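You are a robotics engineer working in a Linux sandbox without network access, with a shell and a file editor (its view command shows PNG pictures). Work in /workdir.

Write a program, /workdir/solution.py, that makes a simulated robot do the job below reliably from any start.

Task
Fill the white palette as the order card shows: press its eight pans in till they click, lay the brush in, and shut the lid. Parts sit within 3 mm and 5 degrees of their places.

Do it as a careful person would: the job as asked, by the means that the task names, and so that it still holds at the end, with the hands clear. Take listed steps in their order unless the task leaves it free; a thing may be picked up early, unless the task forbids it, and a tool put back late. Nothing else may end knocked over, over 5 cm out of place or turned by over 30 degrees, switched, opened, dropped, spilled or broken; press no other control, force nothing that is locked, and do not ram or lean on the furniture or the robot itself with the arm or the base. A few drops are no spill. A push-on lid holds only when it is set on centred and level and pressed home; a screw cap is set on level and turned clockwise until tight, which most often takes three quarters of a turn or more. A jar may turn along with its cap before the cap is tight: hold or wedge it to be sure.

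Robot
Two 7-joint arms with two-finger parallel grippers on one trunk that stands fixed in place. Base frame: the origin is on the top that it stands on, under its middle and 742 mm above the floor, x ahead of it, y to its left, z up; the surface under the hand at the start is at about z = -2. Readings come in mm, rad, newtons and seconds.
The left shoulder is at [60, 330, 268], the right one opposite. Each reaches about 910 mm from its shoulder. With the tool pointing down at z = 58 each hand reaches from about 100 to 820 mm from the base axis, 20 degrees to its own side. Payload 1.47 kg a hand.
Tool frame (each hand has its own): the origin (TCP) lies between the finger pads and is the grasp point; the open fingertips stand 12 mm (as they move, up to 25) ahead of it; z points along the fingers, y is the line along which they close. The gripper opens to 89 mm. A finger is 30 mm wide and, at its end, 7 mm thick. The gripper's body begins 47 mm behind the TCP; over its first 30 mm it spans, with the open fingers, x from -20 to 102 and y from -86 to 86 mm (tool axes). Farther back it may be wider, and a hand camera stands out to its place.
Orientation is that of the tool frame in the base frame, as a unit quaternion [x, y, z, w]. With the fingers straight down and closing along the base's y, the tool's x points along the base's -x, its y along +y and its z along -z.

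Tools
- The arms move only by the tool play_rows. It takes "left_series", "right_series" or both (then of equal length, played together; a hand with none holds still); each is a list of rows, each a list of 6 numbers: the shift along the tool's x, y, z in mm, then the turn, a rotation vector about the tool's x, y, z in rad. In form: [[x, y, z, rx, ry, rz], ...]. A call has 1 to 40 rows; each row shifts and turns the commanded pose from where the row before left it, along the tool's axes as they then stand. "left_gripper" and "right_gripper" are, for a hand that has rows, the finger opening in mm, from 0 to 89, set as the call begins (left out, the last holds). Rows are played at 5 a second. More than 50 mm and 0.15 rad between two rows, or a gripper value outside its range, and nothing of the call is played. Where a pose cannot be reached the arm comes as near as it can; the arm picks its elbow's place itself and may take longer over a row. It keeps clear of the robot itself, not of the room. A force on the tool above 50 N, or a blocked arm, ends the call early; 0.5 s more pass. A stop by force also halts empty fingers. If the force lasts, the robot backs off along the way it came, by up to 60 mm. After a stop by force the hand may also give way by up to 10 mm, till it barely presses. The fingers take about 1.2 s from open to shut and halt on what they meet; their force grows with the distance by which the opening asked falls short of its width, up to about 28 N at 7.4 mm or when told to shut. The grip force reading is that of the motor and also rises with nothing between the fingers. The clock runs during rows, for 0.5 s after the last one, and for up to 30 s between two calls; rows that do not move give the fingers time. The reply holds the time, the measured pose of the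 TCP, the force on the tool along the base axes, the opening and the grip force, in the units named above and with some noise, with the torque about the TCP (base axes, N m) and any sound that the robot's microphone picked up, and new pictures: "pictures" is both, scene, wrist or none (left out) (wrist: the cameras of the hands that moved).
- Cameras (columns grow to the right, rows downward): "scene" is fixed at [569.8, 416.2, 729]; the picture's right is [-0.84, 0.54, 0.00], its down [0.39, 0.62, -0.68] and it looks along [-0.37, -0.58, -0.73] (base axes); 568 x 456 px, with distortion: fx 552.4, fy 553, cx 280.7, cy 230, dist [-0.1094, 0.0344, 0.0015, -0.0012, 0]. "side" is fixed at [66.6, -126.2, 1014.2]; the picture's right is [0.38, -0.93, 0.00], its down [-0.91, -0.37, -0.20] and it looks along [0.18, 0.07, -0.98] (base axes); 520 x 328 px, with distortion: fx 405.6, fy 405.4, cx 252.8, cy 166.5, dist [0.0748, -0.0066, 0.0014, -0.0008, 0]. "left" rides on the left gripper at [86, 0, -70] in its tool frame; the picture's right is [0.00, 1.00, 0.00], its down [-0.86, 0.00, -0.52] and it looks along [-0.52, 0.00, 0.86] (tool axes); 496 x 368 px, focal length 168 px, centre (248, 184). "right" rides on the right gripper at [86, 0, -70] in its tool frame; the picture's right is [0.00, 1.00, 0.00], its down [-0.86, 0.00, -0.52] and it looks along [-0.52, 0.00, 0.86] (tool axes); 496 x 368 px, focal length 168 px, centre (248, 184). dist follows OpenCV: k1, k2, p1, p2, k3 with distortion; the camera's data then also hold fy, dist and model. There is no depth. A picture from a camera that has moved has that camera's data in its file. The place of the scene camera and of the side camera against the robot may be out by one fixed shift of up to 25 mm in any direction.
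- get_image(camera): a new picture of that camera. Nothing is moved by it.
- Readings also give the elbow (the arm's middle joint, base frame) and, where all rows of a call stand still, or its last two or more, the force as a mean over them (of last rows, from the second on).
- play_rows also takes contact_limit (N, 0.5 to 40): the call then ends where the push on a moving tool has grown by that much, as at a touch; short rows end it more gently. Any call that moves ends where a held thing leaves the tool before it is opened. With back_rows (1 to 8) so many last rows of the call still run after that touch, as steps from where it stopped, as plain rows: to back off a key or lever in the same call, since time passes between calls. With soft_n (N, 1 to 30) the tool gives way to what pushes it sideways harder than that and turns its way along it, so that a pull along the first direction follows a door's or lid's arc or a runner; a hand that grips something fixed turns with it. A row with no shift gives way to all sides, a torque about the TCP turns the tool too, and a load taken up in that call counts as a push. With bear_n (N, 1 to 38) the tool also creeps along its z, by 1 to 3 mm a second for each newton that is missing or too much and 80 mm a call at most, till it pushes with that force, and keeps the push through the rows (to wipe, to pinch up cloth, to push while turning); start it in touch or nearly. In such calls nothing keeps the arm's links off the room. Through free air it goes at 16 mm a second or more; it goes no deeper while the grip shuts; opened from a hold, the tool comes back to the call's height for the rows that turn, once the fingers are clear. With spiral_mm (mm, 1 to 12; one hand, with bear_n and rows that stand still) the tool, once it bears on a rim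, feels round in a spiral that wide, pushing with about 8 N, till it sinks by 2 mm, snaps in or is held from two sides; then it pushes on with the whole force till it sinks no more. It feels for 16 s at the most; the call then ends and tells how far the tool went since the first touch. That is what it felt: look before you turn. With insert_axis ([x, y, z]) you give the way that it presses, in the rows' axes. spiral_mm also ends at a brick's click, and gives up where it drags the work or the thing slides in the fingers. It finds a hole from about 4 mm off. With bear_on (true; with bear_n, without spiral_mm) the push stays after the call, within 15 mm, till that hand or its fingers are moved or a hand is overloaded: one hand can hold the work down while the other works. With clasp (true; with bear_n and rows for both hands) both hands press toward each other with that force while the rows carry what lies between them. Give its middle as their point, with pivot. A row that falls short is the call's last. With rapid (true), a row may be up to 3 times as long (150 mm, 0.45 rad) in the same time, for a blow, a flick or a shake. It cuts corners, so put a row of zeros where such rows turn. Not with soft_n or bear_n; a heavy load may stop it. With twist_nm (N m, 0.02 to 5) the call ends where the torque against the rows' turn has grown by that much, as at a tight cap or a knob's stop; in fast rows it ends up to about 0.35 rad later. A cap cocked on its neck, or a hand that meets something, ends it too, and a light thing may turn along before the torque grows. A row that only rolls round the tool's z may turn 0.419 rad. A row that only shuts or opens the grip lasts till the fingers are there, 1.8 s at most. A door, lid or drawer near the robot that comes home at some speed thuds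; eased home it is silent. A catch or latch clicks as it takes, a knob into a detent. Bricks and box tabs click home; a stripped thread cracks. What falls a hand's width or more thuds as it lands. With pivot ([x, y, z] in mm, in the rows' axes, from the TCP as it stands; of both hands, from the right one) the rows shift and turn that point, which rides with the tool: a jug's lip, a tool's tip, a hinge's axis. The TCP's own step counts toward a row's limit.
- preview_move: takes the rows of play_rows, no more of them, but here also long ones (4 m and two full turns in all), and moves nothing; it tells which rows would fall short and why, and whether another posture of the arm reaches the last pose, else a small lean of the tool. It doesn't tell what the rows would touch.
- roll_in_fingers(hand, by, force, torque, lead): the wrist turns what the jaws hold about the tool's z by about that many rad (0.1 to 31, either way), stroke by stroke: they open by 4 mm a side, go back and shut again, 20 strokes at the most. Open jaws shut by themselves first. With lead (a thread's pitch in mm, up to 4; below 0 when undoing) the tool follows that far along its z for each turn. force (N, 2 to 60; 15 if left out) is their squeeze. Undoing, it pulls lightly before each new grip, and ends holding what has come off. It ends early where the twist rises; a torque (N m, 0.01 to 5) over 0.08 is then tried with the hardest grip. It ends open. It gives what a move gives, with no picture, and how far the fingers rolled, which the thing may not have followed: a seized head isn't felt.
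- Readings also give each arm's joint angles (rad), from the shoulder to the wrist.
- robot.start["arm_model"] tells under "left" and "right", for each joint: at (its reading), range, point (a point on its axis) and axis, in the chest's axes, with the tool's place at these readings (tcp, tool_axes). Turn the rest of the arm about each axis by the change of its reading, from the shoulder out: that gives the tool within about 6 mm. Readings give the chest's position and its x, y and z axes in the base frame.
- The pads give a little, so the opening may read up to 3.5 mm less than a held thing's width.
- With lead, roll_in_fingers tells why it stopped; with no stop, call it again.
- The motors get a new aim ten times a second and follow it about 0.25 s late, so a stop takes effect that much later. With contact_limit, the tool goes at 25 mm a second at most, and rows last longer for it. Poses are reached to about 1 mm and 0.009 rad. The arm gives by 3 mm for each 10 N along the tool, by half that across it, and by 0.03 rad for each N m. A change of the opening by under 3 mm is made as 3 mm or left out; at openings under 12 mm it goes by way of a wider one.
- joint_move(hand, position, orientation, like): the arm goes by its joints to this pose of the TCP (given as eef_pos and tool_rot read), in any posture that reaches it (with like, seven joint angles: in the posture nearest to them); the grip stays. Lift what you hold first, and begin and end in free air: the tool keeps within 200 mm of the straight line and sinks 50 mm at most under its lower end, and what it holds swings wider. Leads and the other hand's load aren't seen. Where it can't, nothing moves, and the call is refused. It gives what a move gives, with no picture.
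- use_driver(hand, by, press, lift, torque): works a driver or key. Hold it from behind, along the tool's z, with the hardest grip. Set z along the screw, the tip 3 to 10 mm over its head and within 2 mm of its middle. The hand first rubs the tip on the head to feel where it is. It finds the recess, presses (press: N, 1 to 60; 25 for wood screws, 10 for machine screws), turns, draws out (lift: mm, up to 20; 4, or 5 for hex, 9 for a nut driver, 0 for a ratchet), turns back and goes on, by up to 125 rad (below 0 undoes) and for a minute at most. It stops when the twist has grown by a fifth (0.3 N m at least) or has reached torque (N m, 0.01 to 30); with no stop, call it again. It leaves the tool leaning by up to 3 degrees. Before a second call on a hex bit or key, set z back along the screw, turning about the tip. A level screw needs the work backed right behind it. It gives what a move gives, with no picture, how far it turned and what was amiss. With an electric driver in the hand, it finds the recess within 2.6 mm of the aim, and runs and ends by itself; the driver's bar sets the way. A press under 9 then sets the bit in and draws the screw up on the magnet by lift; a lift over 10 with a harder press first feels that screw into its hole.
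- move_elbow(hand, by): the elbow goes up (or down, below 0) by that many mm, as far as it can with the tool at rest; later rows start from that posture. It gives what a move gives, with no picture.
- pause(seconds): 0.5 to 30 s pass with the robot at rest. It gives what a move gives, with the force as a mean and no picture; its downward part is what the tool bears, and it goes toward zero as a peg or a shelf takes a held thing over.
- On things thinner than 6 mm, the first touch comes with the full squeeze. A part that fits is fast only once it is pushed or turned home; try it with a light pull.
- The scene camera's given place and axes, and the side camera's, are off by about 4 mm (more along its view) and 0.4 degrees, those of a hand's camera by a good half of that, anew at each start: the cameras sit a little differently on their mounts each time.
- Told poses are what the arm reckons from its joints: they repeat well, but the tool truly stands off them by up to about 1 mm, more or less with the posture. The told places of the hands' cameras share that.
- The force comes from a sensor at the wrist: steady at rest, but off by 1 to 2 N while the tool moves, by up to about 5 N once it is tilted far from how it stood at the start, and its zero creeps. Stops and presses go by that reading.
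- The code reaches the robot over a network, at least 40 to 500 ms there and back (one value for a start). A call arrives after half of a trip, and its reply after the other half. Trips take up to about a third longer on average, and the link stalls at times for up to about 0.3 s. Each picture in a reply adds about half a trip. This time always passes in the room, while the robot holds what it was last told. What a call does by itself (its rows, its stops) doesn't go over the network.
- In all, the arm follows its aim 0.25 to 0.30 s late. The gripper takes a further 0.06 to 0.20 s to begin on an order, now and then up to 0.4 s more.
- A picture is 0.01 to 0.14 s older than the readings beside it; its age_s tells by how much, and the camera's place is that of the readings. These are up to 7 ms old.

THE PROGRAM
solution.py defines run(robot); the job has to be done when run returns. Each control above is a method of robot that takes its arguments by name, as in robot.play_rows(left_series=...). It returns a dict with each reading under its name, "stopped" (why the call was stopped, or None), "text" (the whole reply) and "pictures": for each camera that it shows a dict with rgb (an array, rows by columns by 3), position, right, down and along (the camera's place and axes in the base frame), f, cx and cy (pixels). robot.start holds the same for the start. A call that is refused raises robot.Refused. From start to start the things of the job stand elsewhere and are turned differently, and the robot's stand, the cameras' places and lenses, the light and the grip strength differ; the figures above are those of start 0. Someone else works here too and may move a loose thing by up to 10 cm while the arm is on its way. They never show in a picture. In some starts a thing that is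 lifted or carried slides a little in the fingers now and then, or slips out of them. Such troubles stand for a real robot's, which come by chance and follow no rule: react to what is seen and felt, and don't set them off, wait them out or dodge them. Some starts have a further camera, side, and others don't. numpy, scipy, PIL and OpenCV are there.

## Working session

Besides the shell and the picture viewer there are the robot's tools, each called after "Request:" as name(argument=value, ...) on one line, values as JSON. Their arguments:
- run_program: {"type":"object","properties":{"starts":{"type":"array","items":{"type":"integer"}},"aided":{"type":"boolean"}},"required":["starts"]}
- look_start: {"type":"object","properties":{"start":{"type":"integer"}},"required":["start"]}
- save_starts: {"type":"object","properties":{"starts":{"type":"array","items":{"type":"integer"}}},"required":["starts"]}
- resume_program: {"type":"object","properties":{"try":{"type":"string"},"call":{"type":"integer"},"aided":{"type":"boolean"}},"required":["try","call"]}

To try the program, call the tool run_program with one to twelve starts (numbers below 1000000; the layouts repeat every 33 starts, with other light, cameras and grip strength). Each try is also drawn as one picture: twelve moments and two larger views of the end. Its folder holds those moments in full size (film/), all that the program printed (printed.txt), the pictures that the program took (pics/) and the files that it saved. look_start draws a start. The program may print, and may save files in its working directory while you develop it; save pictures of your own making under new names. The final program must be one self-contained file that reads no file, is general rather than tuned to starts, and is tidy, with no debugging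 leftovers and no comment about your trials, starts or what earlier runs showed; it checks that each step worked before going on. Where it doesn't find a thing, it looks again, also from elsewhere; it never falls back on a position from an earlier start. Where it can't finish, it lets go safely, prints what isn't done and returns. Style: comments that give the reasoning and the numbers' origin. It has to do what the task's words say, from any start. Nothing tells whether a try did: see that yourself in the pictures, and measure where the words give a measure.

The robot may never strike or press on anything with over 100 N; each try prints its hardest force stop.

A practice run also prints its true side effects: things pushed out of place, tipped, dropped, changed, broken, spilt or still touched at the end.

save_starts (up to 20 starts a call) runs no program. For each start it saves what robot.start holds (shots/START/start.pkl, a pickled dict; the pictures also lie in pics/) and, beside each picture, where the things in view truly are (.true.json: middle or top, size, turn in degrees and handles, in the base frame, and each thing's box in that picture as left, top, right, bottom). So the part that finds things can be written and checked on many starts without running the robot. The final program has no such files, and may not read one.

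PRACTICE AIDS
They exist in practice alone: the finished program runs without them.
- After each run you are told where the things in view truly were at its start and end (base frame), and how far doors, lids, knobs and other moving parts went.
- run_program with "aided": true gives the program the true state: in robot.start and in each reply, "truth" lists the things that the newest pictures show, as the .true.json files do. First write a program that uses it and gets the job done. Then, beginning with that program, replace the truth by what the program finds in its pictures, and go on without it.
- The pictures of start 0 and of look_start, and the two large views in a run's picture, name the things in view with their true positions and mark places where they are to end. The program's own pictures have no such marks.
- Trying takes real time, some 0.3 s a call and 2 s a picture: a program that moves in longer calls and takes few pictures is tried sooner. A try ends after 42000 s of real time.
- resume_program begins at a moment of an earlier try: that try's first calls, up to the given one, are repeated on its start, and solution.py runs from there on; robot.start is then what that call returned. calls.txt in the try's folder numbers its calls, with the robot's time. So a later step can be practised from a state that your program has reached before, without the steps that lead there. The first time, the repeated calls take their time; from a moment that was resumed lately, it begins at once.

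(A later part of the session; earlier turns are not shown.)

```bash
cd /workdir && cat src/s4_view.py src/s5_scene.py
```

```text
# =============================================================================================
# Vision: pictures, and outlines fitted to them
# =============================================================================================
CORNERS = np.array(list(itertools.product((-.5, .5), repeat=3)))
RING = turn(2, np.linspace(0, 2 * np.pi, 16, endpoint=False))[:, :, 0]
BALL = np.concatenate([np.roll(RING, k, axis=1) for k in range(3)])
# The arms stand on flat grey plates, which are in nobody's way but would pass for black powder.
PLATES = [Box((50, 330 * side, -4), np.eye(3), (176, 126, 8)) for side in (1, -1)]


def hull_points(box):
    if not box.rounding:
        return box.p + (CORNERS * box.size) @ box.R.T
    core = CORNERS * (box.size - [2 * box.rounding, 2 * box.rounding, 0])
    return box.p + (core[:, None] + RING * box.rounding).reshape(-1, 3) @ box.R.T


def grid(origin, first, second, first_ticks, second_ticks):
    """Points of a plane; rows run along the second axis, columns along the first."""
    return origin + first_ticks[None, :, None] * first + second_ticks[:, None, None] * second


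class View:
    """A hand camera's picture, with the pixels marked in which the robot itself is seen."""

    def __init__(self, picture, tool_pose, opening, posture, offset):
        self.rgb = picture['rgb'].astype(np.float32)
        self.p, self.R = tool_pose
        self.opening = opening
        self.tones = self.labels = None
        self.origin = np.array(picture['position']) + self.R @ offset
        self.axes = np.array([picture['right'], picture['down'], picture['along']]).T
        self.f, self.centre = picture['f'], np.array([picture['cx'], picture['cy']]) - .5
        self.free = np.ones(self.rgb.shape[:2], np.float32)
        y, z = opening / 2, finger_reach(opening)
        for side in (1, -1):
            tip, finger, knuckle, body = [self.p + (CORNERS * size + middle) * [1, side, 1] @ self.R.T for middle, size in (
                ((0, y + 3, z - 7), (32, 9, 16)), ((0, y + 5, z - 28), (33, 14, 28)),
                ((0, y + 17, z - 56), (26, 36, 28)), ((0, 45, -59), (46, 90, 26)))]
            for part in (tip, finger, knuckle, body):
                self.cover(self.free, part)
        for hand in HANDS:
            centres, radii = arm_spheres(hand, posture[hand], np.zeros((0, 4)))
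            for centre, radius in zip(centres[0], radii):
                if (centre - self.origin) @ self.axes[:, 2] > radius / 2:
                    self.cover(self.free, centre + BALL * (radius + 3))
        for box in STAND + PLATES:
            self.cover(self.free, hull_points(box))

    def project(self, points):
        local = (points - self.origin) @ self.axes
        return self.centre + self.f * local[..., :2] / local[..., 2:].clip(2)

    def cover(self, mask, points):
        cv2.fillConvexPoly(mask, cv2.convexHull(self.project(points).round().astype(np.int32)), 0)

    def without(self, boxes):
        """The free pixels, less those that the boxes hide."""
        mask = self.free.copy()
        for box in boxes:
            self.cover(mask, hull_points(box))
        return mask

    def sample(self, image, points):
        return lookup(image, self.project(points))


def lookup(image, pixels):
    """The image's values at pixel positions of any shape; zero outside."""
    flat = pixels.astype(np.float32).reshape(-1, pixels.shape[-2], 2)
    parts = [cv2.remap(image, flat[i:i + 30000], None, cv2.INTER_LINEAR) for i in range(0, len(flat), 30000)]
    return np.concatenate(parts).reshape(pixels.shape[:-1] + image.shape[2:])


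def edge(a, b, bright, spacing=2.):
    """Points along an edge, short of its corners, as (point, direction, direction to the bright side)."""
    a, b = np.array(a, float), np.array(b, float)
    length = np.linalg.norm(b - a)
    along = (b - a) / length
    points = np.linspace(a + 2 * along, b - 2 * along, max(int(length / spacing), 2))
    return np.stack(np.broadcast_arrays(points, along, np.array(bright, float)), 1)


def find_edges(view, grey, mask, edges, reach):
    """For each edge point the steepest rise across it within reach pixels: (pixel, normal, trust)."""
    at = view.project(edges[:, 0])
    normal = (view.project(edges[:, 0] + edges[:, 1]) - at)[:, ::-1] * [1, -1]
    normal /= np.linalg.norm(normal, axis=1, keepdims=True) + 1e-9
    normal *= np.sign(((view.project(edges[:, 0] + edges[:, 2]) - at) * normal).sum(1, keepdims=True))
    steps = np.arange(-reach - 1, reach + 1.1, .25)
    line = at[:, None] + steps[:, None] * normal[:, None]
    profile = lookup(grey, line)
    rise = profile[:, 6:] - profile[:, :-6]
    rows, peak = np.arange(len(at)), rise[:, 1:-1].argmax(1) + 1
    before, top, after = (rise[rows, peak + k] for k in (-1, 0, 1))
    fraction = ((before - after) / (2 * (before - 2 * top + after) - 1e-6)).clip(-1, 1)
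    found = at + (steps[peak + 3] + .25 * fraction)[:, None] * normal
    contrast = top / (profile[rows, peak + 3] + 10)
    seen = lookup(mask, np.stack([at, found - 1.5 * normal, found + 1.5 * normal])).min(0) > .99
    return found, normal, np.where(seen, ((contrast - .03) / .15).clip(0, 1) * (top >= np.maximum(before, after)), np.nan)


def fit_outline(sights, outline, start, leeway, reaches):
    """Parameters that lay outline(parameters, view) on the edges of the (view, grey, mask) sights.

    leeway says how far each may be expected to lie from its start. Also returns how many of the
    outline's points lie on an edge, and how many are in view.
    """
    # One more unknown: by how many pixels glare makes the bright side look larger.
    start, leeway = np.r_[start, 0], np.r_[leeway * np.ones(len(start)), .5]
    x = start
    for reach in reaches:
        found = [find_edges(view, grey, mask, outline(x[:-1], view), reach) for view, grey, mask in sights]
        trust = np.concatenate([edges[2] for edges in found])

        def misses(x):
            return np.concatenate([((view.project(outline(x[:-1], view)[:, 0]) - pixel) * normal).sum(1)
                                   for (view, _, _), (pixel, normal, _) in zip(sights, found)]) - x[-1]

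        for scale in (reach, reach / 3, reach / 4):
            weight = np.sqrt(np.nan_to_num(trust) / (1 + (misses(x) / scale) ** 2))
            x = least_squares(lambda x: np.r_[weight * misses(x), (x - start) / leeway], x, method='lm').x
    return x[:-1], ((abs(misses(x)) < .6) & (trust > .2)).sum(), np.isfinite(trust).sum()


def camera_error(view):
    """How far the camera sits off its told place (tool axes), from the dark fingers' outline.

    Also returns the share of that outline that was found.
    """
    y, z = view.opening / 2, finger_reach(view.opening)
    finger = np.concatenate([edge((-14, y + .2, z - 1.4), (12, y + .2, z - 1.4), (0, 0, 1)),
                             edge((-14.1, y + .2, z - 26), (-14.1, y + .2, z - 2), (-1, 0, 0)),
                             edge((16.2, y + .5, z - 2.5), (16.2, y + 7.5, z - 2.5), (0, 0, 1), .8),
                             edge((16.2, y + 7, z - 17), (16.2, y + 7, z - 2), (0, 1, 0)),
                             edge((12, y + 11.1, z - 33), (12, y + 11.1, z - 19), (0, 1, 0))])
    edges = np.concatenate([finger, finger * [1, -1, 1]]) @ view.R.T
    edges[:, 0] += view.p
    grey = view.rgb.mean(2)
    everywhere = np.ones_like(grey)
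    normal = find_edges(view, grey, everywhere, edges, 1)[1]
    trials = np.array(list(itertools.product(np.arange(-9, 9.1, 1.5), repeat=3)))
    pixels = view.project(edges[:, 0] - (trials @ view.R.T)[:, None])
    shade = np.log(grey + 20)
    contrast = (lookup(shade, pixels + 2 * normal) - lookup(shade, pixels - 2 * normal)).mean(1)
    error, found, count = fit_outline([(view, grey, everywhere)], lambda x, _: edges - np.outer([1, 0, 0], view.R @ x),
                                      trials[contrast.argmax()], 30, (3, 1.5))
    return error, found / count


# =============================================================================================
# Vision: finding the things
# =============================================================================================
# Colours as multiples of the table's red, green and blue in the same picture, which cancels a
# camera's cast and exposure, each with the least and most that shade and light scale it by.
PAN_COLOURS = {'white': (1.36, 1.51, 1.75, .5, 1.4), 'pink': (1.38, .92, 1.32, .5, 1.4),
               'gold': (1.22, 1.08, .52, .5, 1.4), 'orange': (1.31, .73, .41, .5, 1.4),
               'teal': (.29, .91, 1.03, .5, 1.4), 'brown': (.63, .46, .41, .5, 1.4),
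               'purple': (.72, .43, 1.17, .5, 1.4), 'black': (.32, .34, .42, .3, 1.5),
               'blue': (.35, .53, 1.47, .5, 1.4), 'green': (.85, 1.22, .43, .5, 1.4)}
COLOURS = {**PAN_COLOURS, 'handle': (1.24, 1.07, 1.27, .5, 1.25), 'table': (1., 1., 1., .35, 1.6)}
WHITE = np.array(COLOURS['white'][:3])
GAMMA = 2.2


def tone(colour):
    """Two measures of hue, and brightness, which counts less since shadows change it."""
    r, g, b = np.moveaxis(np.log(colour + .1), -1, 0)
    return np.stack([r - g, b - g, (r + g + b) / 9], -1)


def table_colour(view, room, known=None):
    """The bare table's colour in a view: midway between the arms, or once that is known, near the hand."""
    middle, half = ((250, 0), 150) if known is None else (view.p[:2], 1.1 * view.origin[2])
    ticks = np.linspace(-half, half, 70)
    points = grid(np.r_[middle, room.table], *np.eye(3)[:2], ticks, ticks)
    colours = view.sample(cv2.blur(view.rgb, (3, 3)), points)[view.sample(view.free, points) > .99]
    if known is not None:
        colours = colours[np.linalg.norm(tone(colours / known)[:, :2], axis=1) < .1]
    return np.median(colours, 0) if len(colours) > 100 or known is None else known


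def label(view, table):
    """Give each pixel the nearest of the named colours; table is the table's colour in this view."""
    shades = np.concatenate([np.outer(np.geomspace(*colour[3:], 8), colour[:3]) for colour in COLOURS.values()])
    # Sheen adds a little white light to a colour, and the camera clips what is brighter than 255.
    light = shades ** GAMMA
    shades = np.stack([shades, (light + .05 * light.mean(1, keepdims=True) * WHITE ** GAMMA) ** (1 / GAMMA)], 1)
    samples = tone(np.minimum(shades.reshape(-1, 3), 255 / table)).astype(np.float32)
    view.tones = tone(cv2.GaussianBlur(view.rgb, (0, 0), .6) / table).astype(np.float32)
    view.labels = (view.tones @ samples.T - (samples ** 2).sum(1) / 2).argmax(-1) // 16


def lid_frame(room):
    """The black bars and the tab of the lid, whose glass hides nothing."""
    lid = room.lid()
    bars = [((side * 100, 3, 0), (12, 97, 15)) for side in (1, -1)]
    bars += [((0, 3 + side * 43, 0), (210, 12, 15)) for side in (1, -1)] + [((0, -47, 0), (36, 12, 15))]
    return [Box(lid.at(*middle), lid.R, size) for middle, size in bars]


class TopView:
    """Labelled views laid on a level plane, each counting by how sharply it sees a cell."""

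    def __init__(self, views, z, low, high, step, hidden=()):
        self.views, self.z, self.low, self.step = views, z, np.array(low, float), step
        self.points = grid(z * UP, *np.eye(3)[:2], np.arange(low[0], high[0], step), np.arange(low[1], high[1], step))
        self.pixels, self.weights = [], []
        for view in views:
            depth = ((self.points - view.origin) @ view.axes[:, 2]).clip(30)
            pixels_per_mm2 = (view.f ** 2 * (view.origin[2] - z) / depth ** 3).astype(np.float32)
            self.pixels.append(view.project(self.points).astype(np.float32))
            # Under 0.04 pixels per square mm a pan's colour is lost in the blur.
            free = lookup(view.without(hidden), self.pixels[-1]) > .99
            self.weights.append(free * (pixels_per_mm2 - .04).clip(0))
        self.seen = (sum(self.weights) > .005).astype(np.float32)

    def mean(self, images):
        total = sum(weight * lookup(image, pixels) for image, pixels, weight in zip(images, self.pixels, self.weights))
        return self.seen * total / (sum(self.weights) + 1e-9)

    def share(self, **parts):
        """How much each cell shows of the named colours, each with the given weight."""
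        value = np.array([parts.get(name, 0) for name in COLOURS], np.float32)
        return self.mean([value[view.labels] for view in self.views])

    def sees(self, box):
        """The share of a thing's place that is in view."""
        points = box.p[:2] + patch(box.size) @ box.R[:2, :2].T
        return lookup(self.seen, (points - self.low) / self.step).mean()

    def hide(self, box, margin=2.):
        self.seen[(abs(box.local(self.points))[..., :2] < box.size[:2] / 2 + margin).all(2)] = 0

    def blurred(self, share, size):
        return cv2.blur(share, (int(size / self.step) | 1,) * 2)

    def match(self, pattern, where, spacing, angles):
        """Where a pattern, a list of (image, points), gathers the highest values: (score, x, y, yaw)."""
        pattern = [(np.dstack([image, self.seen]), points) for image, points in pattern]

        def score(trials):
            R, total = turn(2, trials[:, 2])[:, :2, :2].astype(np.float32), 0
            for image, points in pattern:
                cells = (trials[:, None, :2] - self.low + points @ R.transpose(0, 2, 1)) / self.step
                value, seen = lookup(image, cells).mean(1).T
                # What is partly hidden earns less, but what speaks against it counts nearly in full.
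                total = total + np.minimum(2 * value / (seen + 1), 1.25 * value / (seen + .25))
            return total

        skip = max(int(spacing / self.step), 1)
        seeds = self.points[::skip, ::skip, :2][where[::skip, ::skip]]
        if not len(seeds):
            return 0., 0., 0., 0.
        trials = np.concatenate([np.c_[seeds, np.full(len(seeds), angle)] for angle in angles])
        best = trials[np.concatenate([score(part) for part in np.split(trials, len(angles))]).argmax()]
        around = np.array(list(itertools.product(np.linspace(-1, 1, 7), repeat=3)))
        for scale in (1, .5, .25, .25):
            trials = best + around * scale * [spacing, spacing, angles[1] - angles[0]]
            scores = score(trials)
            best = trials[scores > scores.max() - .005].mean(0)
        return scores.max(), *best


def patch(size, middle=(0, 0), spacing=3.):
    """Points that fill a rectangle."""
    ticks = [np.linspace(-side / 2, side / 2, int(side / spacing) + 1 + (side > 0)) for side in size[:2]]
    return np.array(list(itertools.product(*ticks))) + middle


def border(size, spacing=3.):
    points = patch(size, spacing=spacing)
    return points[(abs(points) > np.array(size[:2]) / 2 - .01).any(1)]


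def find_thing(top, name, near=None, on_table=True):
    """A pan, the brush or its stand as (score, Box); the top view's plane is where its colour lies."""
    if name == 'brush':
        share, face, size, sink = top.share(handle=1, pink=.8), HANDLE - [0, 1], BRUSH, 3
    elif name == 'stand':
        share, face, size, sink = top.share(black=1), BRUSH_STAND[:2], BRUSH_STAND, 2
    else:
        # The powder leaves a metal rim of 1 mm. Pale pink and warm white come close to the handle's colour.
        share = top.share(**{name: 1}, handle=.5 * (name in ('pink', 'white')))
        face, size, sink = PAN[:2] - 2, PAN, 4
    where = (top.blurred(share, face.min()) > .3) & (top.blurred(share, 2 * face.max()) < .6)
    if near is not None:
        where &= np.linalg.norm(top.points[..., :2] - near.p[:2], axis=2) < 25
    pattern = [(share, patch(face - 2)), (-share, np.r_[border(face + 3), border(face + 7)]),
               (.5 * on_table * (top.share(table=1) - top.seen), border(face + 24, 6))]
    score, x, y, yaw = top.match(pattern, where, 4, np.radians(np.arange(0, 180, 12)))
    if near is not None:
        yaw = near.yaw + wrap(yaw - near.yaw, np.pi)
    return score, Box((x, y, top.z - sink), turn(2, yaw), size)


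def find_held_pan(view, pan, leeway):
    """A pan between the fingers, set right along the pads by the profile across its top."""
    ticks = np.arange(-22, 22, .25)
    points = grid(pan.at(0, 0, PAN[2] / 2), pan.R[:, 0], pan.R[:, 1], ticks, np.arange(-10., 10.5))
    profile = view.sample((view.rgb / 255) ** GAMMA, points).mean(0)

    def misfit(shift, blur):
        # Even colours outside and on the two rims, and powder that is shaded across its width.
        x = ticks - shift
        steps = ndtr((x[:, None] - [-10, -9, 9, 10]) / blur)
        powder = steps[:, 1] - steps[:, 2]
        basis, seen = np.c_[np.ones(len(x)), steps, powder * x, powder * x * x][abs(x) < 12], profile[abs(x) < 12]
        return ((basis @ np.linalg.lstsq(basis, seen, rcond=None)[0] - seen) ** 2).mean() / seen.var(0).mean()

    shift, _ = min(itertools.product(np.arange(-leeway, leeway, .1), (.45, .7, 1.)), key=lambda trial: misfit(*trial))
    return Box(pan.at(shift, 0, 0), pan.R, PAN)


def find_held_brush(view, brush):
    """The brush between the fingers, set right lengthwise by the two ends of its pink handle."""
    ticks = np.arange(-70, 70, .25)
    points = grid(brush.at(0, 0, 5), brush.R[:, 0], brush.R[:, 1], ticks, np.arange(-2., 2.5))
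    rise = ndimage.gaussian_filter1d(view.sample(view.tones, points)[..., 0].mean(0), 5, order=1)
    length = int(HANDLE[0] / .25)
    return Box(brush.at(ticks[(rise[:-length] - rise[length:]).argmax()] + HANDLE[0] / 2, 0, 0), brush.R, BRUSH)


def find_palette(top, filled):
    """The palette's rough place from its white deck with the black hollows, as (score, Box)."""
    # In blue the deck is 1.75 times as bright as the table, and the hollows are darker still.
    shade = top.mean([(view.tones @ np.float32([-1 / 3, 2 / 3, 3]) * 2 - .2).clip(-1, 1) for view in top.views])
    light = [patch((24, 30), (side * 84, TROUGH_V), 8) for side in (1, -1)]
    light += [patch((196, 0), (0, v), 8) for v in (-43, -1.5)] + [patch((0, 30), (u, WELL_V), 8) for u in (-99, 99)]
    dark = [patch(WELL - 8, (u, WELL_V), 10) for well, u in enumerate(WELL_U) if well not in filled]
    dark += [patch(TROUGH - 8, (0, TROUGH_V), 10)]
    where = np.minimum(top.blurred(np.float32(shade > .4), 100), top.blurred(np.float32(shade < -.4), 100)) > .03
    score, x, y, yaw = top.match([(shade, np.concatenate(light)), (-shade, np.concatenate(dark))], where, 6,
                                 np.radians(np.arange(0, 360, 5)))
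    return score / 2, Box((x, y, top.z - DECK[2]), turn(2, yaw), DECK)


def rectangle(middle, size, bright):
    """The four edges of a rectangle on the deck, bright outside (1) or inside (-1)."""
    corner = [np.r_[middle + size * [a, b] / 2, DECK[2]] for a, b in ((-1, -1), (1, -1), (1, 1), (-1, 1))]
    outward = [(0, -1, 0), (1, 0, 0), (0, 1, 0), (-1, 0, 0)]
    return [edge(corner[i], corner[(i + 1) % 4], bright * np.array(outward[i]), 2 if i % 2 else 3) for i in range(4)]


def fit_palette(views, room, palette, hidden=(), reaches=(4, 2, 1.5), height_leeway=30.):
    """The palette's exact pose from the edges of its deck, or None if they aren't there."""
    hollows = rectangle((0, TROUGH_V), TROUGH, 1)
    del hollows[2]  # the hinge blurs the edges at the back
    for well, u in enumerate(WELL_U):
        hollows += rectangle((u, WELL_V), WELL, 1) * (well not in room.filled)
    hollows, rim = np.concatenate(hollows), rectangle((0, 0), DECK[:2], -1)
    del rim[2]
    hidden = [*hidden] + [room.seat(well, 5) for well in room.filled]
    edges, sights = {}, []
    for view in views:
        # Where the camera sees much of a hollow's shaded wall, that edge seems shifted: leave it out.
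        ray = palette.local(view.origin) - hollows[:, 0]
        edges[view] = np.concatenate([hollows[(ray * hollows[:, 2]).sum(1) > -.25 * ray[:, 2]], *rim])
        # White differs most from the table in blue; blur leaves edges in place only in linear light.
        sights.append((view, 255 * (view.rgb[..., 2] / 255) ** GAMMA, view.without(hidden)))

    def pose(x):
        return palette.p + x[:3], palette.R @ turn(2, x[3] / 100)

    def outline(x, view):
        p, R = pose(x)
        return edges[view] @ R.T + np.outer([1, 0, 0], p)

    x, found, count = fit_outline(sights, outline, np.zeros(4), np.array([30, 30, height_leeway, 30]), reaches)
    return Box(*pose(x), DECK) if found > max(.55 * count, 30) else None


def find_lid_angle(views, room, leeway=None):
    """The angle at which the lid's black frame lies on dark lines in the views."""
    bars = [edge((side * 100, -42, 0), (side * 100, 20, 0), (1, 0, 0)) for side in (1, -1)]
    bars = np.concatenate(bars + [edge((-100, -40, 0), (100, -40, 0), (0, 1, 0), 4)])
    angles = np.radians(np.arange(0, 137, 1.))
    if leeway is not None:
        angles = angles[abs(angles - room.lid_angle) < leeway]
    lids = [room.lid(angle) for angle in angles]
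    points = np.array([lid.p + bars[:, 0] @ lid.R.T for lid in lids])
    ahead = points + np.array([bars[:, 1] @ lid.R.T for lid in lids])
    score = count = 0
    for view in views:
        at = view.project(points)
        across = (view.project(ahead) - at)[..., ::-1] * [1, -1]
        depth = ((points - view.origin) @ view.axes[:, 2:]).clip(30)
        across *= (10 * view.f / depth + 1) / (np.linalg.norm(across, axis=2, keepdims=True) + 1e-9)
        lines = np.stack([at - across, at, at + across])
        left, middle, right = lookup(np.log(view.rgb.mean(2) + 20), lines)
        seen = lookup(view.free, lines).min(0) > .99
        score, count = score + (seen * (np.minimum(left, right) - middle).clip(0, .7)).sum(1), count + seen.sum(1)
    return angles[ndimage.gaussian_filter1d(score / (count + 40), 1.5).argmax()]


def card_at(distance, yaw, along=0.):
    """The card's face as a Box whose origin is the middle of its foot, with v up the slope."""
    R = turn(2, yaw - np.pi / 2)
    return Box(R @ [along, distance, 0], R @ turn(0, CARD_SLOPE), (CARD_WIDTH, CARD_LENGTH, 0))


def find_card(views, table):
    """The order card, which leans across the table, from its row of swatches: (score, face)."""
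    inked = np.concatenate([patch(SWATCH - 12, (u, SWATCH_V), 24) for u in SWATCH_U]
                           + [patch((230, 0), (0, v), 30) for v in (186, 222)])  # the brush's dark ground
    blank = np.concatenate([patch((0, 50), (u, SWATCH_V), 17) for u in np.r_[SWATCH_U - 22.2, 180]]
                           + [patch((330, 0), (0, v), 30) for v in (95, 171)]
                           + [patch((30, 30), (u, 204), 15) for u in (-150, 150)])
    pattern = np.c_[np.r_[inked, blank], np.zeros(len(inked) + len(blank))]
    images = [np.dstack([np.log(view.rgb.min(2) + 30) * view.free, view.free]) for view in views]

    def best_of(trials):
        R = turn(2, trials[:, 1] - np.pi / 2)
        local = pattern @ turn(0, CARD_SLOPE).T + np.c_[trials[:, [2, 0]], np.full(len(R), table)][:, None]
        points, scores = local @ R.transpose(0, 2, 1), 0
        for view, image in zip(views, images):
            values = view.sample(image, points)
            (ink, ink_seen), (paper, paper_seen) = values[:, :len(inked)].mean(1).T, values[:, len(inked):].mean(1).T
            # Paper is evenly bright, unlike a mix of table, wall and things.
            mean = paper / (paper_seen + 1e-6)
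            uneven = abs(values[:, len(inked):, 0] - mean[:, None] * values[:, len(inked):, 1]).mean(1)
            scores = scores + ((mean - ink / (ink_seen + 1e-6)) * ink_seen * paper_seen - 1.5 * uneven).clip(0)
        return scores.max(), *trials[scores.argmax()]

    places = np.array(list(itertools.product(np.arange(380., 640, 8), [0], np.arange(-500., 500, 7))))
    best = max(best_of(places + [0, yaw, 0]) for yaw in np.radians(np.arange(-27, 28, 3)))
    around = np.array(list(itertools.product(np.linspace(-1, 1, 9), repeat=3)))
    for scale in (1, 1, .4):
        best = best_of(best[1:] + around * scale * [10, .03, 16])
    face = card_at(*best[1:])
    face.p[2] = table
    return best[0], face


def read_card(views, face):
    """The colours of the swatches from left to right, or None if one is hidden in all views."""
    colours = []
    for u in SWATCH_U:
        swatch, paper = [face.p + np.c_[points, 0 * points[:, 0]] @ face.R.T for points in
                         (patch(SWATCH - 18, (u, SWATCH_V)), patch((80, 110), (u, SWATCH_V - 15)))]
        seen, view = max(((view.sample(view.free, swatch).mean() / np.linalg.norm(view.origin - swatch[0]), view)
                          for view in views), key=lambda pair: pair[0])
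        if not seen:
            return None
        # The face is lit otherwise than the table; its paper, as white as the white powder, tells how.
        white = np.percentile(view.sample(view.rgb, paper), 88, axis=0) / WHITE
        colours.append(np.median(view.sample(view.rgb, swatch)[view.sample(view.free, swatch) > 0], 0) / white)
    known = tone(np.array([colour[:3] for colour in PAN_COLOURS.values()]))
    chosen = linear_sum_assignment(((tone(np.array(colours))[:, None] - known) ** 2).sum(2))[1]
    return [list(PAN_COLOURS)[i] for i in chosen]


def find_cartons(views, table, low, high):
    """Boxes round whatever looks like cardboard both at its foot and 85 mm higher."""
    tops = [TopView(views, table + height, low, high, 5.) for height in (0, 85)]
    brown = [(view.tones @ [1, -1, 0] > .2).astype(np.float32) for view in views]  # cardboard has 0.45, the table 0
    foot, top = [top.mean(brown) > .5 for top in tops]
    solid = ndimage.binary_closing(foot, iterations=4) & ndimage.binary_closing(top | (tops[1].seen == 0), iterations=4)
    blobs, count = ndimage.label(ndimage.binary_opening(solid, iterations=4))
    cartons = []
    for blob in range(1, count + 1):
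        middle, size, degrees = cv2.minAreaRect(tops[0].points[blobs == blob][:, :2].astype(np.float32))
        cartons.append(Box((*middle, table + 55), turn(2, np.radians(degrees)), (size[0] + 20, size[1] + 20, 116)))
    return cartons
```

```bash
cd /workdir && cat src/s6_eyes.py dev/tap.py dev/dbg.py dev/mk.sh dev/lg.sh dev/vc.py dev/common.py dev/troom.py dev/feas.py
```

```text
# =============================================================================================
# Looking round
# =============================================================================================
CAMERA = np.array([86., 0., -70.])  # in the tool frame
AREA = (-70, -800), (560, 720)  # all of the table that the hands can reach
# The left hand's first round as (x, y, z, yaw, tilt): the card, then the table from its middle outward.
TOUR = [(330, 110, 230, -2.95, -.7), (250, 120, 250, -np.pi / 2, 0), (310, 340, 250, -np.pi / 2, 0),
        (200, 520, 250, np.pi / 2, 0)]
MISSING, GLIMPSED, SEEN = range(3)
LEAST_SCORE = .35  # things in plain view score 0.5 to 0.85, and the bare table nothing


def card_block(face, width=CARD_WIDTH):
    return Box(face.at(0, CARD_LENGTH / 2, -75), face.R, (width, CARD_LENGTH, 150))


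class Eyes:
    """Takes pictures with the hand cameras and keeps the room up to date with what they show."""

    def __init__(self, robot, arms, room):
        self.robot, self.arms, self.room = robot, arms, room
        self.offset, self.table_colour = {}, {}
        # The loose things, look-alikes first: the brush has the colour of one pan, its stand of another.
        self.trust = dict.fromkeys(['brush', 'stand', *PAN_COLOURS], MISSING)
        self.taken = set()  # those in a hand or in their place
        self.mirages = []  # what looked like a thing, but left the fingers empty
        self.rng = np.random.default_rng(0)

    def shoot(self, hand):
        picture = self.robot.get_image(camera=hand)['pictures'][hand]
        return picture, self.arms.pose(hand), self.arms.opening(hand), self.room.posture

    def view(self, hand, shot=None):
        view = View(*(shot or self.shoot(hand)), self.offset[hand])
        label(view, table_colour(view, self.room, self.table_colour[hand]))
        return view

    def tour(self, hand, shift):
        """One hand's round of views, which also tell how its camera sits and sees the table."""
        shots, side = [], SIDE[hand]
        self.arms.park(OTHER[hand])
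        for *p, yaw, tilt in TOUR:
            pose = (p + shift) * [1, side, 1], pointing_down(yaw * side, tilt)
            found = best_posture(self.room, hand, *pose, hand_spheres(89))
            if found is not None:
                self.arms.travel(hand, found[0])
                shots.append(self.shoot(hand))
        if not shots:
            raise Setback(f'the {hand} hand gets no view of the table')
        views = [View(*shot, np.zeros(3)) for shot in shots]
        errors, shares = map(np.array, zip(*map(camera_error, views)))
        self.offset[hand] = np.median(errors[shares >= .8 * shares.max()], 0)
        self.table_colour[hand] = table_colour(min(views, key=lambda view: np.hypot(*view.p[:2])), self.room)
        return [self.view(hand, shot) for shot in shots]

    def survey(self, shift):
        """Find everything; returns the colours that the card asks for."""
        room, arms = self.room, self.arms
        for hand in HANDS:
            if arms.pose(hand)[0][2] < 315:  # the card, the tallest thing, ends at 265
                arms.move(hand, np.r_[arms.aim[hand][0][:2], 320], step=45)
        # Till they are found, the card may lean anywhere ahead, and cartons or the lid stand anywhere.
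        room.fixed = [card_block(card_at(400, 0), 900), Box((300, 0, 50), np.eye(3), (900, 1800, 130))]
        inner_first = sorted(HANDS, key=lambda hand: SIDE[hand] * arms.pose(hand)[0][1])
        views = [view for hand in inner_first for view in self.tour(hand, shift)]
        if not self.refind_palette(views, *AREA):
            raise Setback("the palette isn't in sight")
        room.lid_angle = find_lid_angle(views, room)
        score, face = find_card([view for view in views if view.R[0, 2] > .3], room.table)
        order = read_card(views, face) if score > .4 else None  # the card scores 1 or more
        if order is None:
            raise Setback("the order card isn't in sight")
        room.fixed = [card_block(face)] + find_cartons(views, room.table, (250, -900), (720, 900))
        self.notice(views, *AREA, 1.5)
        return order

    def refind_palette(self, views, low, high, hidden=()):
        score, rough = find_palette(TopView(views, self.room.table + DECK[2], low, high, 3., hidden), self.room.filled)
        return score > .35 and self.refit_palette(views, rough, hidden)

    def refit_palette(self, views, rough, hidden):
        palette = fit_palette(views, self.room, rough, hidden)
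        if palette is not None:
            self.room.palette, self.room.table = palette, palette.p[2]
        return palette is not None

    def check_palette(self, view, hidden=()):
        """Measure the palette anew; False if it isn't where it was, so that plans have to change."""
        old = self.room.palette
        if not (self.refit_palette([view], old, [*hidden, *lid_frame(self.room)])
                or self.refind_palette([view], old.p[:2] - 240, old.p[:2] + 240, hidden)):
            raise PaletteLost("the palette isn't where it was")
        new = self.room.palette
        return np.linalg.norm(new.p - old.p) + 100 * abs(wrap(new.yaw - old.yaw)) < 12

    def seek_palette(self):
        for _ in range(6):
            view = self.look_at(self.room.palette.p + np.r_[self.rng.uniform(-60, 60, 2), 8], (250, 320))
            if view is not None and self.refind_palette([view], *AREA):
                self.room.lid_angle = find_lid_angle([view], self.room)
                return
        raise Setback("the palette isn't in sight")

    def notice(self, views, low, high, step):
        """Bring the loose things up to date. One that is missing stays an obstacle where it was."""
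        room = self.room
        top = TopView(views, room.table + 9, low, high, step, [room.deck(12), *lid_frame(room), *room.fixed])
        for name in [name for name in self.trust if name not in self.taken]:
            old = room.things[name] if self.trust[name] else None
            in_view = 1 if old is None else top.sees(old)
            if in_view > (.95 if self.trust[name] == SEEN else .5):
                score, thing = find_thing(top, name, old)
                if score < LEAST_SCORE and old is not None and in_view > .8:
                    self.trust[name] = MISSING
                    score, thing = find_thing(top, name)
                if score >= LEAST_SCORE and box_distance(thing.p, self.mirages) > 0:
                    room.things[name] = thing
                    self.trust[name] = SEEN if score > .45 and top.sees(thing) > .95 else GLIMPSED
            if name not in PAN_COLOURS and self.trust[name]:
                top.hide(room.things[name])

    def glance(self, view):
        middle = (view.p + view.origin)[:2] / 2
        self.notice([view], middle - 190, middle + 190, 1.2)

    def on_deck(self, view, name, height):
        """A thing that lies on the palette with its colour at that height, or None."""
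        room = self.room
        hidden = [room.seat(well) for well in room.filled] + lid_frame(room)
        top = TopView([view], room.table + height, room.palette.p[:2] - 150, room.palette.p[:2] + 150, 1., hidden)
        score, thing = find_thing(top, name, on_table=False)
        return thing if score > LEAST_SCORE and room.over_deck(thing.p) else None

    def look_at(self, point, heights=(150, 250)):
        """A view of a point from a new side with a clear line of sight, or None if there is none."""
        room, rng = self.room, self.rng
        blinds = STAND + room.fixed + lid_frame(room)
        blinds += [Box(SHOULDER[hand] * [1, 1, .6], np.eye(3), (100, 100, 320), 50) for hand in HANDS]
        options = []
        for _ in range(150):
            R = pointing_down(rng.uniform(-np.pi, np.pi))
            # These directions lie in the sharp part of the picture, ahead of the fingers.
            camera = point + rng.uniform(*heights) * R @ [rng.uniform(.1, .55), rng.uniform(-.7, .7), -1]
            hidden = (box_distance(np.linspace(point + 22 * RING[::2], camera, 35), blinds) < 1).any(0).mean()
            options.append((hidden + np.linalg.norm(camera - point) / 600, camera - R @ CAMERA, R))
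        for _, p, R in sorted(options, key=lambda option: option[0]):
            for hand in sorted(HANDS, key=lambda hand: np.linalg.norm(self.arms.pose(hand)[0] - p)):
                reach = plan_reach(room, hand, p + R[:, 2], R, self.arms.opening(hand), back=1.)
                if reach is not None and reach.cost < .7:
                    self.arms.approach(reach)
                    return self.view(hand)
        return None

    def seek(self, name):
        """Make sure of where a thing is: look where it was, where things hide, then everywhere."""
        room = self.room
        nooks = [room.palette.at(u, 95, 0)[:2] for u in (-70, 70)]
        nooks += [(x, y * side) for side in (1, -1) for x, y in ((-10, 420), (10, 170))]
        rest = [(x, y * side) for side in (1, -1) for x, y in ((180, 90), (370, 90), (370, 300), (180, 300),
                                                               (130, 500), (330, 500), (230, 670))]
        places = [np.r_[xy, room.table + 9] for xy in nooks + rest]
        if name in room.things:
            last = room.things[name].p
            places = [last, last] + sorted(places, key=lambda place: np.linalg.norm(place - last))
        glimpses = 0
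        while self.trust[name] != SEEN and not (self.trust[name] and glimpses >= 2):
            if not places:
                raise Setback(f"the {name} one isn't to be found")
            glimpses += self.trust[name]
            view = self.look_at(room.things[name].p if self.trust[name] else places.pop(0))
            if view is not None:
                self.glance(view)
                dropped = None if self.trust[name] or name in ('white', 'black') else self.on_deck(view, name, 16)
                if dropped is not None:
                    room.things[name] = dropped
                    break
        self.trust[name] = SEEN


# ---- development tap
import pickle, time as _time, sys as _sys
np.set_printoptions(precision=2, suppress=True, linewidth=200)
LOG = open('log.txt', 'w')
def log(*a):
    print(*a, file=LOG, flush=True)
class Tap:
    def __init__(s, robot):
        s.robot = robot; s.start = robot.start; s.Refused = robot.Refused
        s.T = {}; s.shots = []; s.n = 0; s.last = robot.start; s.tag = ''; s.tags = []; s.take(robot.start)
    def take(s, r):
        if 'left_eef_pos' in r: s.last = r
        for x in r.get('truth') or []: s.T[x['name']] = x
        for c, p in (r.get('pictures') or {}).items():
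            p = dict(p); p.update(cam=c, n=s.n, tag=s.tag, truth=dict(s.T), seen=[x['name'] for x in r.get('truth') or []],
                                  state={k: v for k, v in s.last.items() if k.startswith(('left_', 'right_', 'time'))})
            s.shots.append(p)
    def __getattr__(s, name):
        def f(**k):
            fr = _sys._getframe(1); st = []
            while fr and fr.f_code.co_name != 'run': st.append(fr.f_code.co_name); fr = fr.f_back
            s.tag = '/'.join(x for x in st[::-1] if x not in ('play', 'move', 'shift', 'do', '<lambda>', 'picture', '<listcomp>', 'work', 'attempt', 'shoot', 'view'))
            h = k.get('hand') or k.get('camera') or ('left' if 'left_series' in k else 'right')
            try: r = getattr(s.robot, name)(**k)
            except s.Refused as e:
                log('   REFUSED', s.tag, name, h, str(e)[:300], np.round(k.get('position', 0)), np.round(k.get('like', 0), 2)); raise
            s.n += 1; s.take(r); s.tags.append(s.tag)
            extra = [l[:200] if 'as much as was asked' not in l else 'TOUCH' for l in r['text'].split('\n') if not l.startswith(('time', 'left joints', 'right joints', 'left_', 'right_', 'chest', 'truth'))]
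            if 'left_eef_pos' in r:
                log(s.n, '%.1f' % r['time'], s.tag[-44:], h[0], r[h + '_eef_pos'], 'F', r[h + '_ft_force'], 'w', r[h + '_gripper_width'], *extra,
                    *([np.round(r[h + '_joint angles'], 2)] if 'travel' in s.tag else []))
            else: log(s.n, s.tag[-44:], name, h[0], *(extra if 'would fall short' in r['text'] else []))
            return r
        return f
    def dump(s): pickle.dump(s.shots, open('shots.pkl', 'wb'))


# ---- development logging (wraps the real functions; changes no behaviour)
import traceback
TAP = None
def _true(name):
    return TAP.T.get({'brush': 'double brush', 'stand': 'brush stand'}.get(name, name + ' eyeshadow pan'))
def _err(name, b):
    t = _true(name)
    if not t: return '%s' % b.p.round(0)
    return '%s err %s %.0fdeg tilt %s' % (b.p.round(0), (-b.local(np.array(t['centre']))).round(1), np.degrees(wrap(b.yaw - np.radians(t['yaw']), np.pi)), t.get('tilt'))
def _wrap(owner, name, after):
    f = getattr(owner, name) if owner else globals()[name]
    def g(*a, **k):
        t = _time.process_time(); r = f(*a, **k)
        try: after(r, _time.process_time() - t, *a, **k)
        except Exception as e: log('   # log error', name, repr(e))
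        return r
    g.__code__ = g.__code__.replace(co_name='do')
    setattr(owner, name, g) if owner else globals().__setitem__(name, g)
def _opt(o): return 'none' if o.reach is None else 'c%.2f %s q%d t%.2f s%d %s open%d' % (o.cost, o.reach.hand[0], o.grip.quarter, o.grip.tilt, o.grip.shift, 'final' if o.grip.final else 'ASIDE', o.reach.opening)
_wrap(None, 'plan_fetch', lambda r, t, room, n, w: log('   # plan', n, _opt(r[0]), 'lid %.0f' % np.degrees(r[1]), '%.1fs' % t))
_wrap(None, 'plan_aside', lambda r, t, *a: log('   # aside', _opt(r), r.reach and r.reach.p.round(), '%.1fs' % t))
_wrap(None, 'plan_lid', lambda r, t, room, a: log('   # lidplan %.0f' % np.degrees(a), r and (r[0].hand, round(float(r[0].cost),2), r[1], r[0].R[:, 2].round(2)), '%.1fs' % t))
_wrap(None, 'find_lid_angle', lambda r, t, *a: log('   # lid seen %.0f' % np.degrees(r), TAP.T.get('refill palette lid', {}).get('now')))
def _held(r, t, v, b, *a): log('   # held', JOB.held.name, 'shift %.2f' % b.local(r.p)[0], _err(JOB.held.name, r)); TAP.shots[-1]['held'] = (JOB.held.name, b.p, b.R, r.p)
_wrap(None, 'find_held_pan', _held); _wrap(None, 'find_held_brush', _held)
def _pal(r, t, views, room, p, hidden=(), *a):
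    l = TAP.T.get('refill palette lid')
    log('   # palette', *(r and (r.p.round(2), float(round(np.degrees(r.yaw), 2)), 'moved', p.local(r.p).round(2), 'err', l and (HINGE - r.local(np.array(l['pivot']))).round(1)) or [None]))
    TAP.shots[-1]['pal'] = (p.p, p.R, set(room.filled), room.lid_angle, [(b.p, b.R, b.size) for b in hidden])
_wrap(None, 'fit_palette', _pal)
_last = {}
def _not(r, t, s, *a):
    o = []
    for n, b in s.room.things.items():
        old = _last.get(n); tr = _true(n)
        if old is None or np.linalg.norm((old[0].p - b.p)[:2]) > 5 or old[1] != s.trust[n]:
            o.append('%s:%d:%s' % (n, s.trust[n], '%.0f' % np.linalg.norm((b.p - tr['centre'])[:2]) if tr else b.p[:2].round()))
        _last[n] = b, s.trust[n]
    if o: log('   # notice', *o)
_wrap(Eyes, 'notice', _not)
_wrap(Eyes, 'on_deck', lambda r, t, s, v, n, h: log('   # on deck', n, r and (_err(n, r), s.room.palette.local(r.p).round(1))))
_wrap(Job, 'feel_into_well', lambda r, t, s, h, tg: log('   # feel', s.held.name, r, 'tries', sum('feel_into' in x and 'touch' in x for x in TAP.tags[-1 - TAP.tags[::-1].index(next(x for x in TAP.tags[::-1] if 'feel_into' not in x)):]), 'at tool xyz', ((s.arms.pose(h)[0] - tg) @ pointing_down(heading(s.arms.pose(h)[1][:, 0]))).round(2), 'target', tg.round(2)))
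_init = Job.__init__
def _i(s, r):
    global JOB
    _init(s, r); JOB = s
Job.__init__ = _i
_print = print
_said = {}
def print(*a, **k):
    if 'file' not in k: log('   !!', *a); _said.setdefault(str(a[0]).replace('Setback: ', '')[:80], []).append(TAP.n)
    else: _print(*a, **k)
_run = run
def run(robot):
    global TAP
    TAP = Tap(robot)
    try: _run(TAP)
    except Exception: _print(traceback.format_exc()[-900:])
    finally: TAP.dump()
    _print(*['%s %s;' % (k, v[:4] + ['..%d' % len(v)] * (len(v) > 4)) for k, v in _said.items()])
    _print('time', TAP.last['time'], 'cpu %.0f' % _time.process_time())
#!/bin/bash
cd /workdir; if [ "$1" = final ]; then cat src/s[0-9]*.py > solution.py; else cat src/s[0-9]*.py dev/tap.py dev/dbg.py $1 > solution.py; fi; python -m py_compile solution.py && wc -l solution.py
#!/bin/bash
# lg.sh run from to
awk -v a=$2 -v b=$3 '/^[0-9]/{n=$1} n>=a&&n<=b' /workdir/runs/$1/log.txt | sed -E 's/ F \[-?[01]\.[0-9], -?[01]\.[0-9], -?[01]\.[0-9]\]//; s/[a-z_]*\/(fetch|approach)\///g; s/set_pan\///' | uniq | cut -c1-${4:-150}
import sys; sys.path.insert(0,"/workdir/dev")
from common import *
import build,time,os; build.load(globals(),os.environ.get('PARTS','0123456')); exec(open('/workdir/dev/troom.py').read())
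np.set_printoptions(precision=2,suppress=True,linewidth=200)
def mkview(p,err=np.zeros(3)):
    h=p['cam'];st=p['state']
    return View(p,(np.array(st[h+'_eef_pos']),Rotation.from_quat(st[h+'_tool_rot']).as_matrix()),st[h+'_gripper_width'],{k:np.array(st[k+'_joint angles']) for k in HANDS},np.array(err,float))
def startshots(s):
    d=start(s);T=truth(s)
    return [dict(d['pictures'][h],cam=h,state=d,truth=T,n=0) for h in HANDS]
SURV=sorted(x.split('/')[-1] for x in glob.glob('/workdir/runs/009_*')+glob.glob('/workdir/runs/010_*'))
def handshots(r): return [p for p in shots(r) if p['cam'] in HANDS]
def views(r):
    S=handshots(r);err={}
    for h in HANDS:
        E=[camera_error(mkview(p)) for p in S if p['cam']==h and p['state'][h+'_gripper_width']>40][:6];E=[e for e,s in E if s>.6]
        if E: err[h]=np.median(E,0)
    return S,[mkview(p,err[p['cam']]) for p in S]
import json,glob,pickle,numpy as np,cv2
def truth(s):
    T={}
    for f in glob.glob(f'/workdir/shots/{s}/pics/*.true.json'):
        for t in json.load(open(f))['things']: T[t['name']]=t
    return T
def start(s): return pickle.load(open(f'/workdir/shots/{s}/start.pkl','rb'))
def save(p,rgb): cv2.imwrite(p,np.ascontiguousarray(rgb[...,::-1]) if rgb.ndim==3 else rgb)
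def tile(ims,n):
    h=max(i.shape[0] for i in ims); w=max(i.shape[1] for i in ims)
    r=(len(ims)+n-1)//n
    o=np.zeros((r*h,n*w,3),np.uint8)
    for k,i in enumerate(ims):
        if i.ndim==2: i=np.dstack([i]*3)
        o[k//n*h:k//n*h+i.shape[0],k%n*w:k%n*w+i.shape[1]]=i
    return o
def proj(p,X):
    d=np.asarray(X,float)-p['position']; z=d@p['along']; x=d@p['right']/z; y=d@p['down']/z
    if 'dist' in p:
        k1,k2,p1,p2,k3=p['dist']; r=x*x+y*y; g=1+k1*r+k2*r*r
        x,y=x*g+2*p1*x*y+p2*(r+2*x*x),y*g+p1*(r+2*y*y)+2*p2*x*y
    return np.stack([p['f']*x+p['cx'],p.get('fy',p['f'])*y+p['cy']],-1)-.5
def rectify(p,o,u,v,ur,vr,k=4,grid=10):
    U,V=np.meshgrid(np.arange(ur[0],ur[1],1/k),np.arange(vr[1],vr[0],-1/k))
    px=proj(p,np.array(o)+U[...,None]*np.array(u)+V[...,None]*np.array(v)).astype(np.float32)
    im=cv2.remap(p['rgb'],px[...,0],px[...,1],cv2.INTER_CUBIC)
    if grid:
        ov=im.copy()
        for a in range(int(np.ceil(ur[0]/grid))*grid,int(ur[1]),grid):
            x=int((a-ur[0])*k); cv2.line(ov,(x,0),(x,im.shape[0]),(0,255,255),1); cv2.putText(im,str(a),(x+1,10),0,.33,(255,0,0),1);cv2.putText(ov,str(a),(x+1,10),0,.33,(255,0,0),1)
        for a in range(int(np.ceil(vr[0]/grid))*grid,int(vr[1]),grid):
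            y=int((vr[1]-a)*k); cv2.line(ov,(0,y),(im.shape[1],y),(0,255,255),1); cv2.putText(im,str(a),(0,y-1),0,.33,(255,0,0),1);cv2.putText(ov,str(a),(0,y-1),0,.33,(255,0,0),1)
        im=cv2.addWeighted(im,.7,ov,.3,0)
    return im
def fixcam(s,c='scene'):
    from scipy.optimize import least_squares
    p=start(s)['pictures'][c]
    T=[t for t in json.load(open(f'/workdir/shots/{s}/pics/000_{c}.true.json'))['things'] if 'eyesh' in t['name'] and 'box' in t]
    P=np.array([t['centre'] for t in T]);B=np.array([t['box'] for t in T]);B=(B[:,:2]+B[:,2:])/2-.5
    p['position']=p['position']-least_squares(lambda e:np.r_[(proj(p,P+e)-B).ravel(),e/30],[0,0,0],loss='soft_l1').x
    return p
def boxedges(b):
    import itertools
    C=np.array(list(itertools.product((-.5,.5),repeat=3)))
    return [(b.at(*C[i]*b.size),b.at(*C[j]*b.size)) for i in range(8) for j in range(i) if abs(C[i]-C[j]).sum()==1]
def shots(d): return pickle.load(open(glob.glob(f'/workdir/runs/{d}*/shots.pkl')[0] if '_' not in d else f'/workdir/runs/{d}/shots.pkl','rb'))
def room_from_truth(T,room=None):
    room=room or Room()
    l=T['refill palette lid'];pal=T['refill palette'];room.table=z=float(l['pivot'][2]-9.5)
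    ax=np.array(l['axis'],float);a=np.radians(pal['yaw']);a+=wrap(heading(ax)-a,np.pi)
    R=turn(2,a);room.palette=Box(np.array(l['pivot'])-R@HINGE,R,DECK);room.lid_angle=np.radians(l['now']) if not isinstance(l['now'],str) else np.radians(float(l['now'].split()[0]))
    room.fixed=[]
    for n,t in T.items():
        if 'size' not in t: continue
        R=turn(2,np.radians(t['yaw']))
        if 'eyesh' in n: room.things[n.split()[0]]=Box(t['centre'],R,PAN)
        elif n=='double brush': room.things['brush']=Box(t['centre'],R,BRUSH)
        elif n=='order card':
            F=R@turn(0,CARD_SLOPE);o=np.array([*t['centre'][:2],z])-96.5*R[:,1]
            room.fixed.append(Box(o+F@[0,150,-75],F,(420,300,150)))
        elif 'palette' not in n or 'carton' in n: room.fixed.append(Box(t['centre'],R,t['size']))
    return room
import sys; sys.path.insert(0,"/workdir/dev")
from common import *
import build,time; build.load(globals(),'012'); exec(open('/workdir/dev/troom.py').read())
ORDER='white pink gold orange teal brown purple black'.split()
def opt(o): return 'NONE' if o.reach is None else '%s%.1f%s%s'%(o.reach.hand[0],o.cost,'t%.2f'%o.grip.tilt if o.grip.tilt else '','' if o.grip.final else '*')
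for s in (map(int,sys.argv[1:]) if sys.argv[1:] else range(33)):
    T=truth(s)
    if s+33<40: T={**truth(s+33),**T}
    room=room_from_truth(T);room.posture={h:PARKS[0] for h in HANDS};t0=time.time();out=[];done=set()
    while 'brush' in room.things:
        left=[w for w in range(8) if w not in room.filled]
        wells={ORDER[w]:w for w in ([w for w in left if {w-1,w+1}&room.filled] or left)} or {'brush':None}
        for it in range(8):
            o,a,n=min([(*plan_fetch(room,n,w),n) for n,w in wells.items()],key=lambda p:p[0].cost);w=wells[n];wells={n:w}
            if o.reach is None: out.append(n[:3]+':NONE');break
            if a!=room.lid_angle:
                pl=plan_lid(room,a);out.append('lid%.0f(%s)'%(np.degrees(a),'%.1f,%d'%(pl[0].cost,pl[1]) if pl else 'NONE'));room.lid_angle=a;continue
            if o.cost>1 or not o.grip.final: out.append(n[:3]+':'+opt(o))
            if o.grip.final: break
            th=room.things.pop(n);r=plan_aside(room,o.reach.hand,n,w,o.grip,th)
            if r.reach is None: out.append('NOSPOT');room.things[n]=th;break
            p,R=o.grip.pose(th);room.things[n]=Box(r.reach.p+r.reach.R@((th.p-p)@R),r.reach.R@R.T@th.R,th.size)
        else: out.append('LOOP')
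        del room.things[n]
        if w is not None: room.filled.add(w)
    pl=plan_lid(room,.1)
    print(s,*out,'| shut','%.1f,%d,%.1f'%(pl[0].cost,pl[1],pl[0].R[2,0]) if pl else 'NONE','%.0fs'%(time.time()-t0),flush=True)
```

```bash
cd /workdir && grep -h REFUSED runs/013_*/log.txt runs/012*/log.txt runs/011*/log.txt | sed -E 's/^ *REFUSED [a-z_\/]* //' | cut -c1-260 | sort | uniq -c | sort -rn | head -30; grep -c swing runs/013_*/log.txt; head -c 1500 runs/013_start38/calls.txt
```

```text
     68 joint_move left it found no way there; nothing moved
      6 joint_move right it found no way there; nothing moved
runs/013_start35/log.txt:104
runs/013_start38/log.txt:125
runs/013_start49/log.txt:81
runs/013_start53/log.txt:84
runs/013_start55/log.txt:94
runs/013_start61/log.txt:114
1 0.9 s play_rows
2 3.8 s joint_move
3 6.2 s joint_move
4 6.5 s get_image
5 8.5 s joint_move
6 8.8 s get_image
7 11.0 s joint_move
8 11.3 s get_image
9 15.0 s joint_move
10 15.3 s get_image
11 19.0 s joint_move
12 22.3 s joint_move
13 25.4 s joint_move
14 25.7 s get_image
15 27.7 s joint_move
16 28.0 s get_image
17 30.2 s joint_move
18 30.5 s get_image
19 34.2 s joint_move
20 34.5 s get_image
21 45.0 s joint_move
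22 46.3 s joint_move
23 46.6 s get_image
24 52.4 s play_rows
25 54.3 s joint_move
26 59.9 s joint_move
27 60.2 s get_image
28 61.7 s play_rows
29 64.3 s play_rows
30 66.9 s play_rows
31 67.9 s play_rows
32 70.1 s play_rows
33 71.7 s play_rows
34 74.2 s joint_move
35 74.5 s get_image
36 75.7 s play_rows
37 78.3 s play_rows
38 80.2 s play_rows
39 80.5 s get_image
40 82.3 s play_rows
41 84.9 s play_rows
42 86.7 s play_rows
43 87.9 s play_rows
44 89.7 s play_rows
45 91.7 s play_rows
46 93.2 s play_rows
47 94.4 s play_rows
48 95.8 s play_rows
49 101.4 s joint_move
50 103.0 s play_rows
51 111.0 s joint_move
52 113.6 s joint_move
53 113.9 s get_image
54 115.2 s play_rows
55 117.8 s play_rows
56 120.5 s play_rows
57 121.5 s play_rows
58 123.7 s play_rows
59 125.3 s play_rows
60 130.7 s joint_move
61 131.0 s get_image
62 132.3 s play_rows
63 134.9 s play_rows
64 137.0 s play_rows
65 137.3 s get_image
66 139.1 s play_rows
67 141.9 s play_rows
68 143.2 s play_rows
69 144.4 s play_rows
70 146.2 s play_rows
71 148.3 s play_rows
72 149.7 s play_rows
73 151.2 s play_rows
74 152.6 s
```

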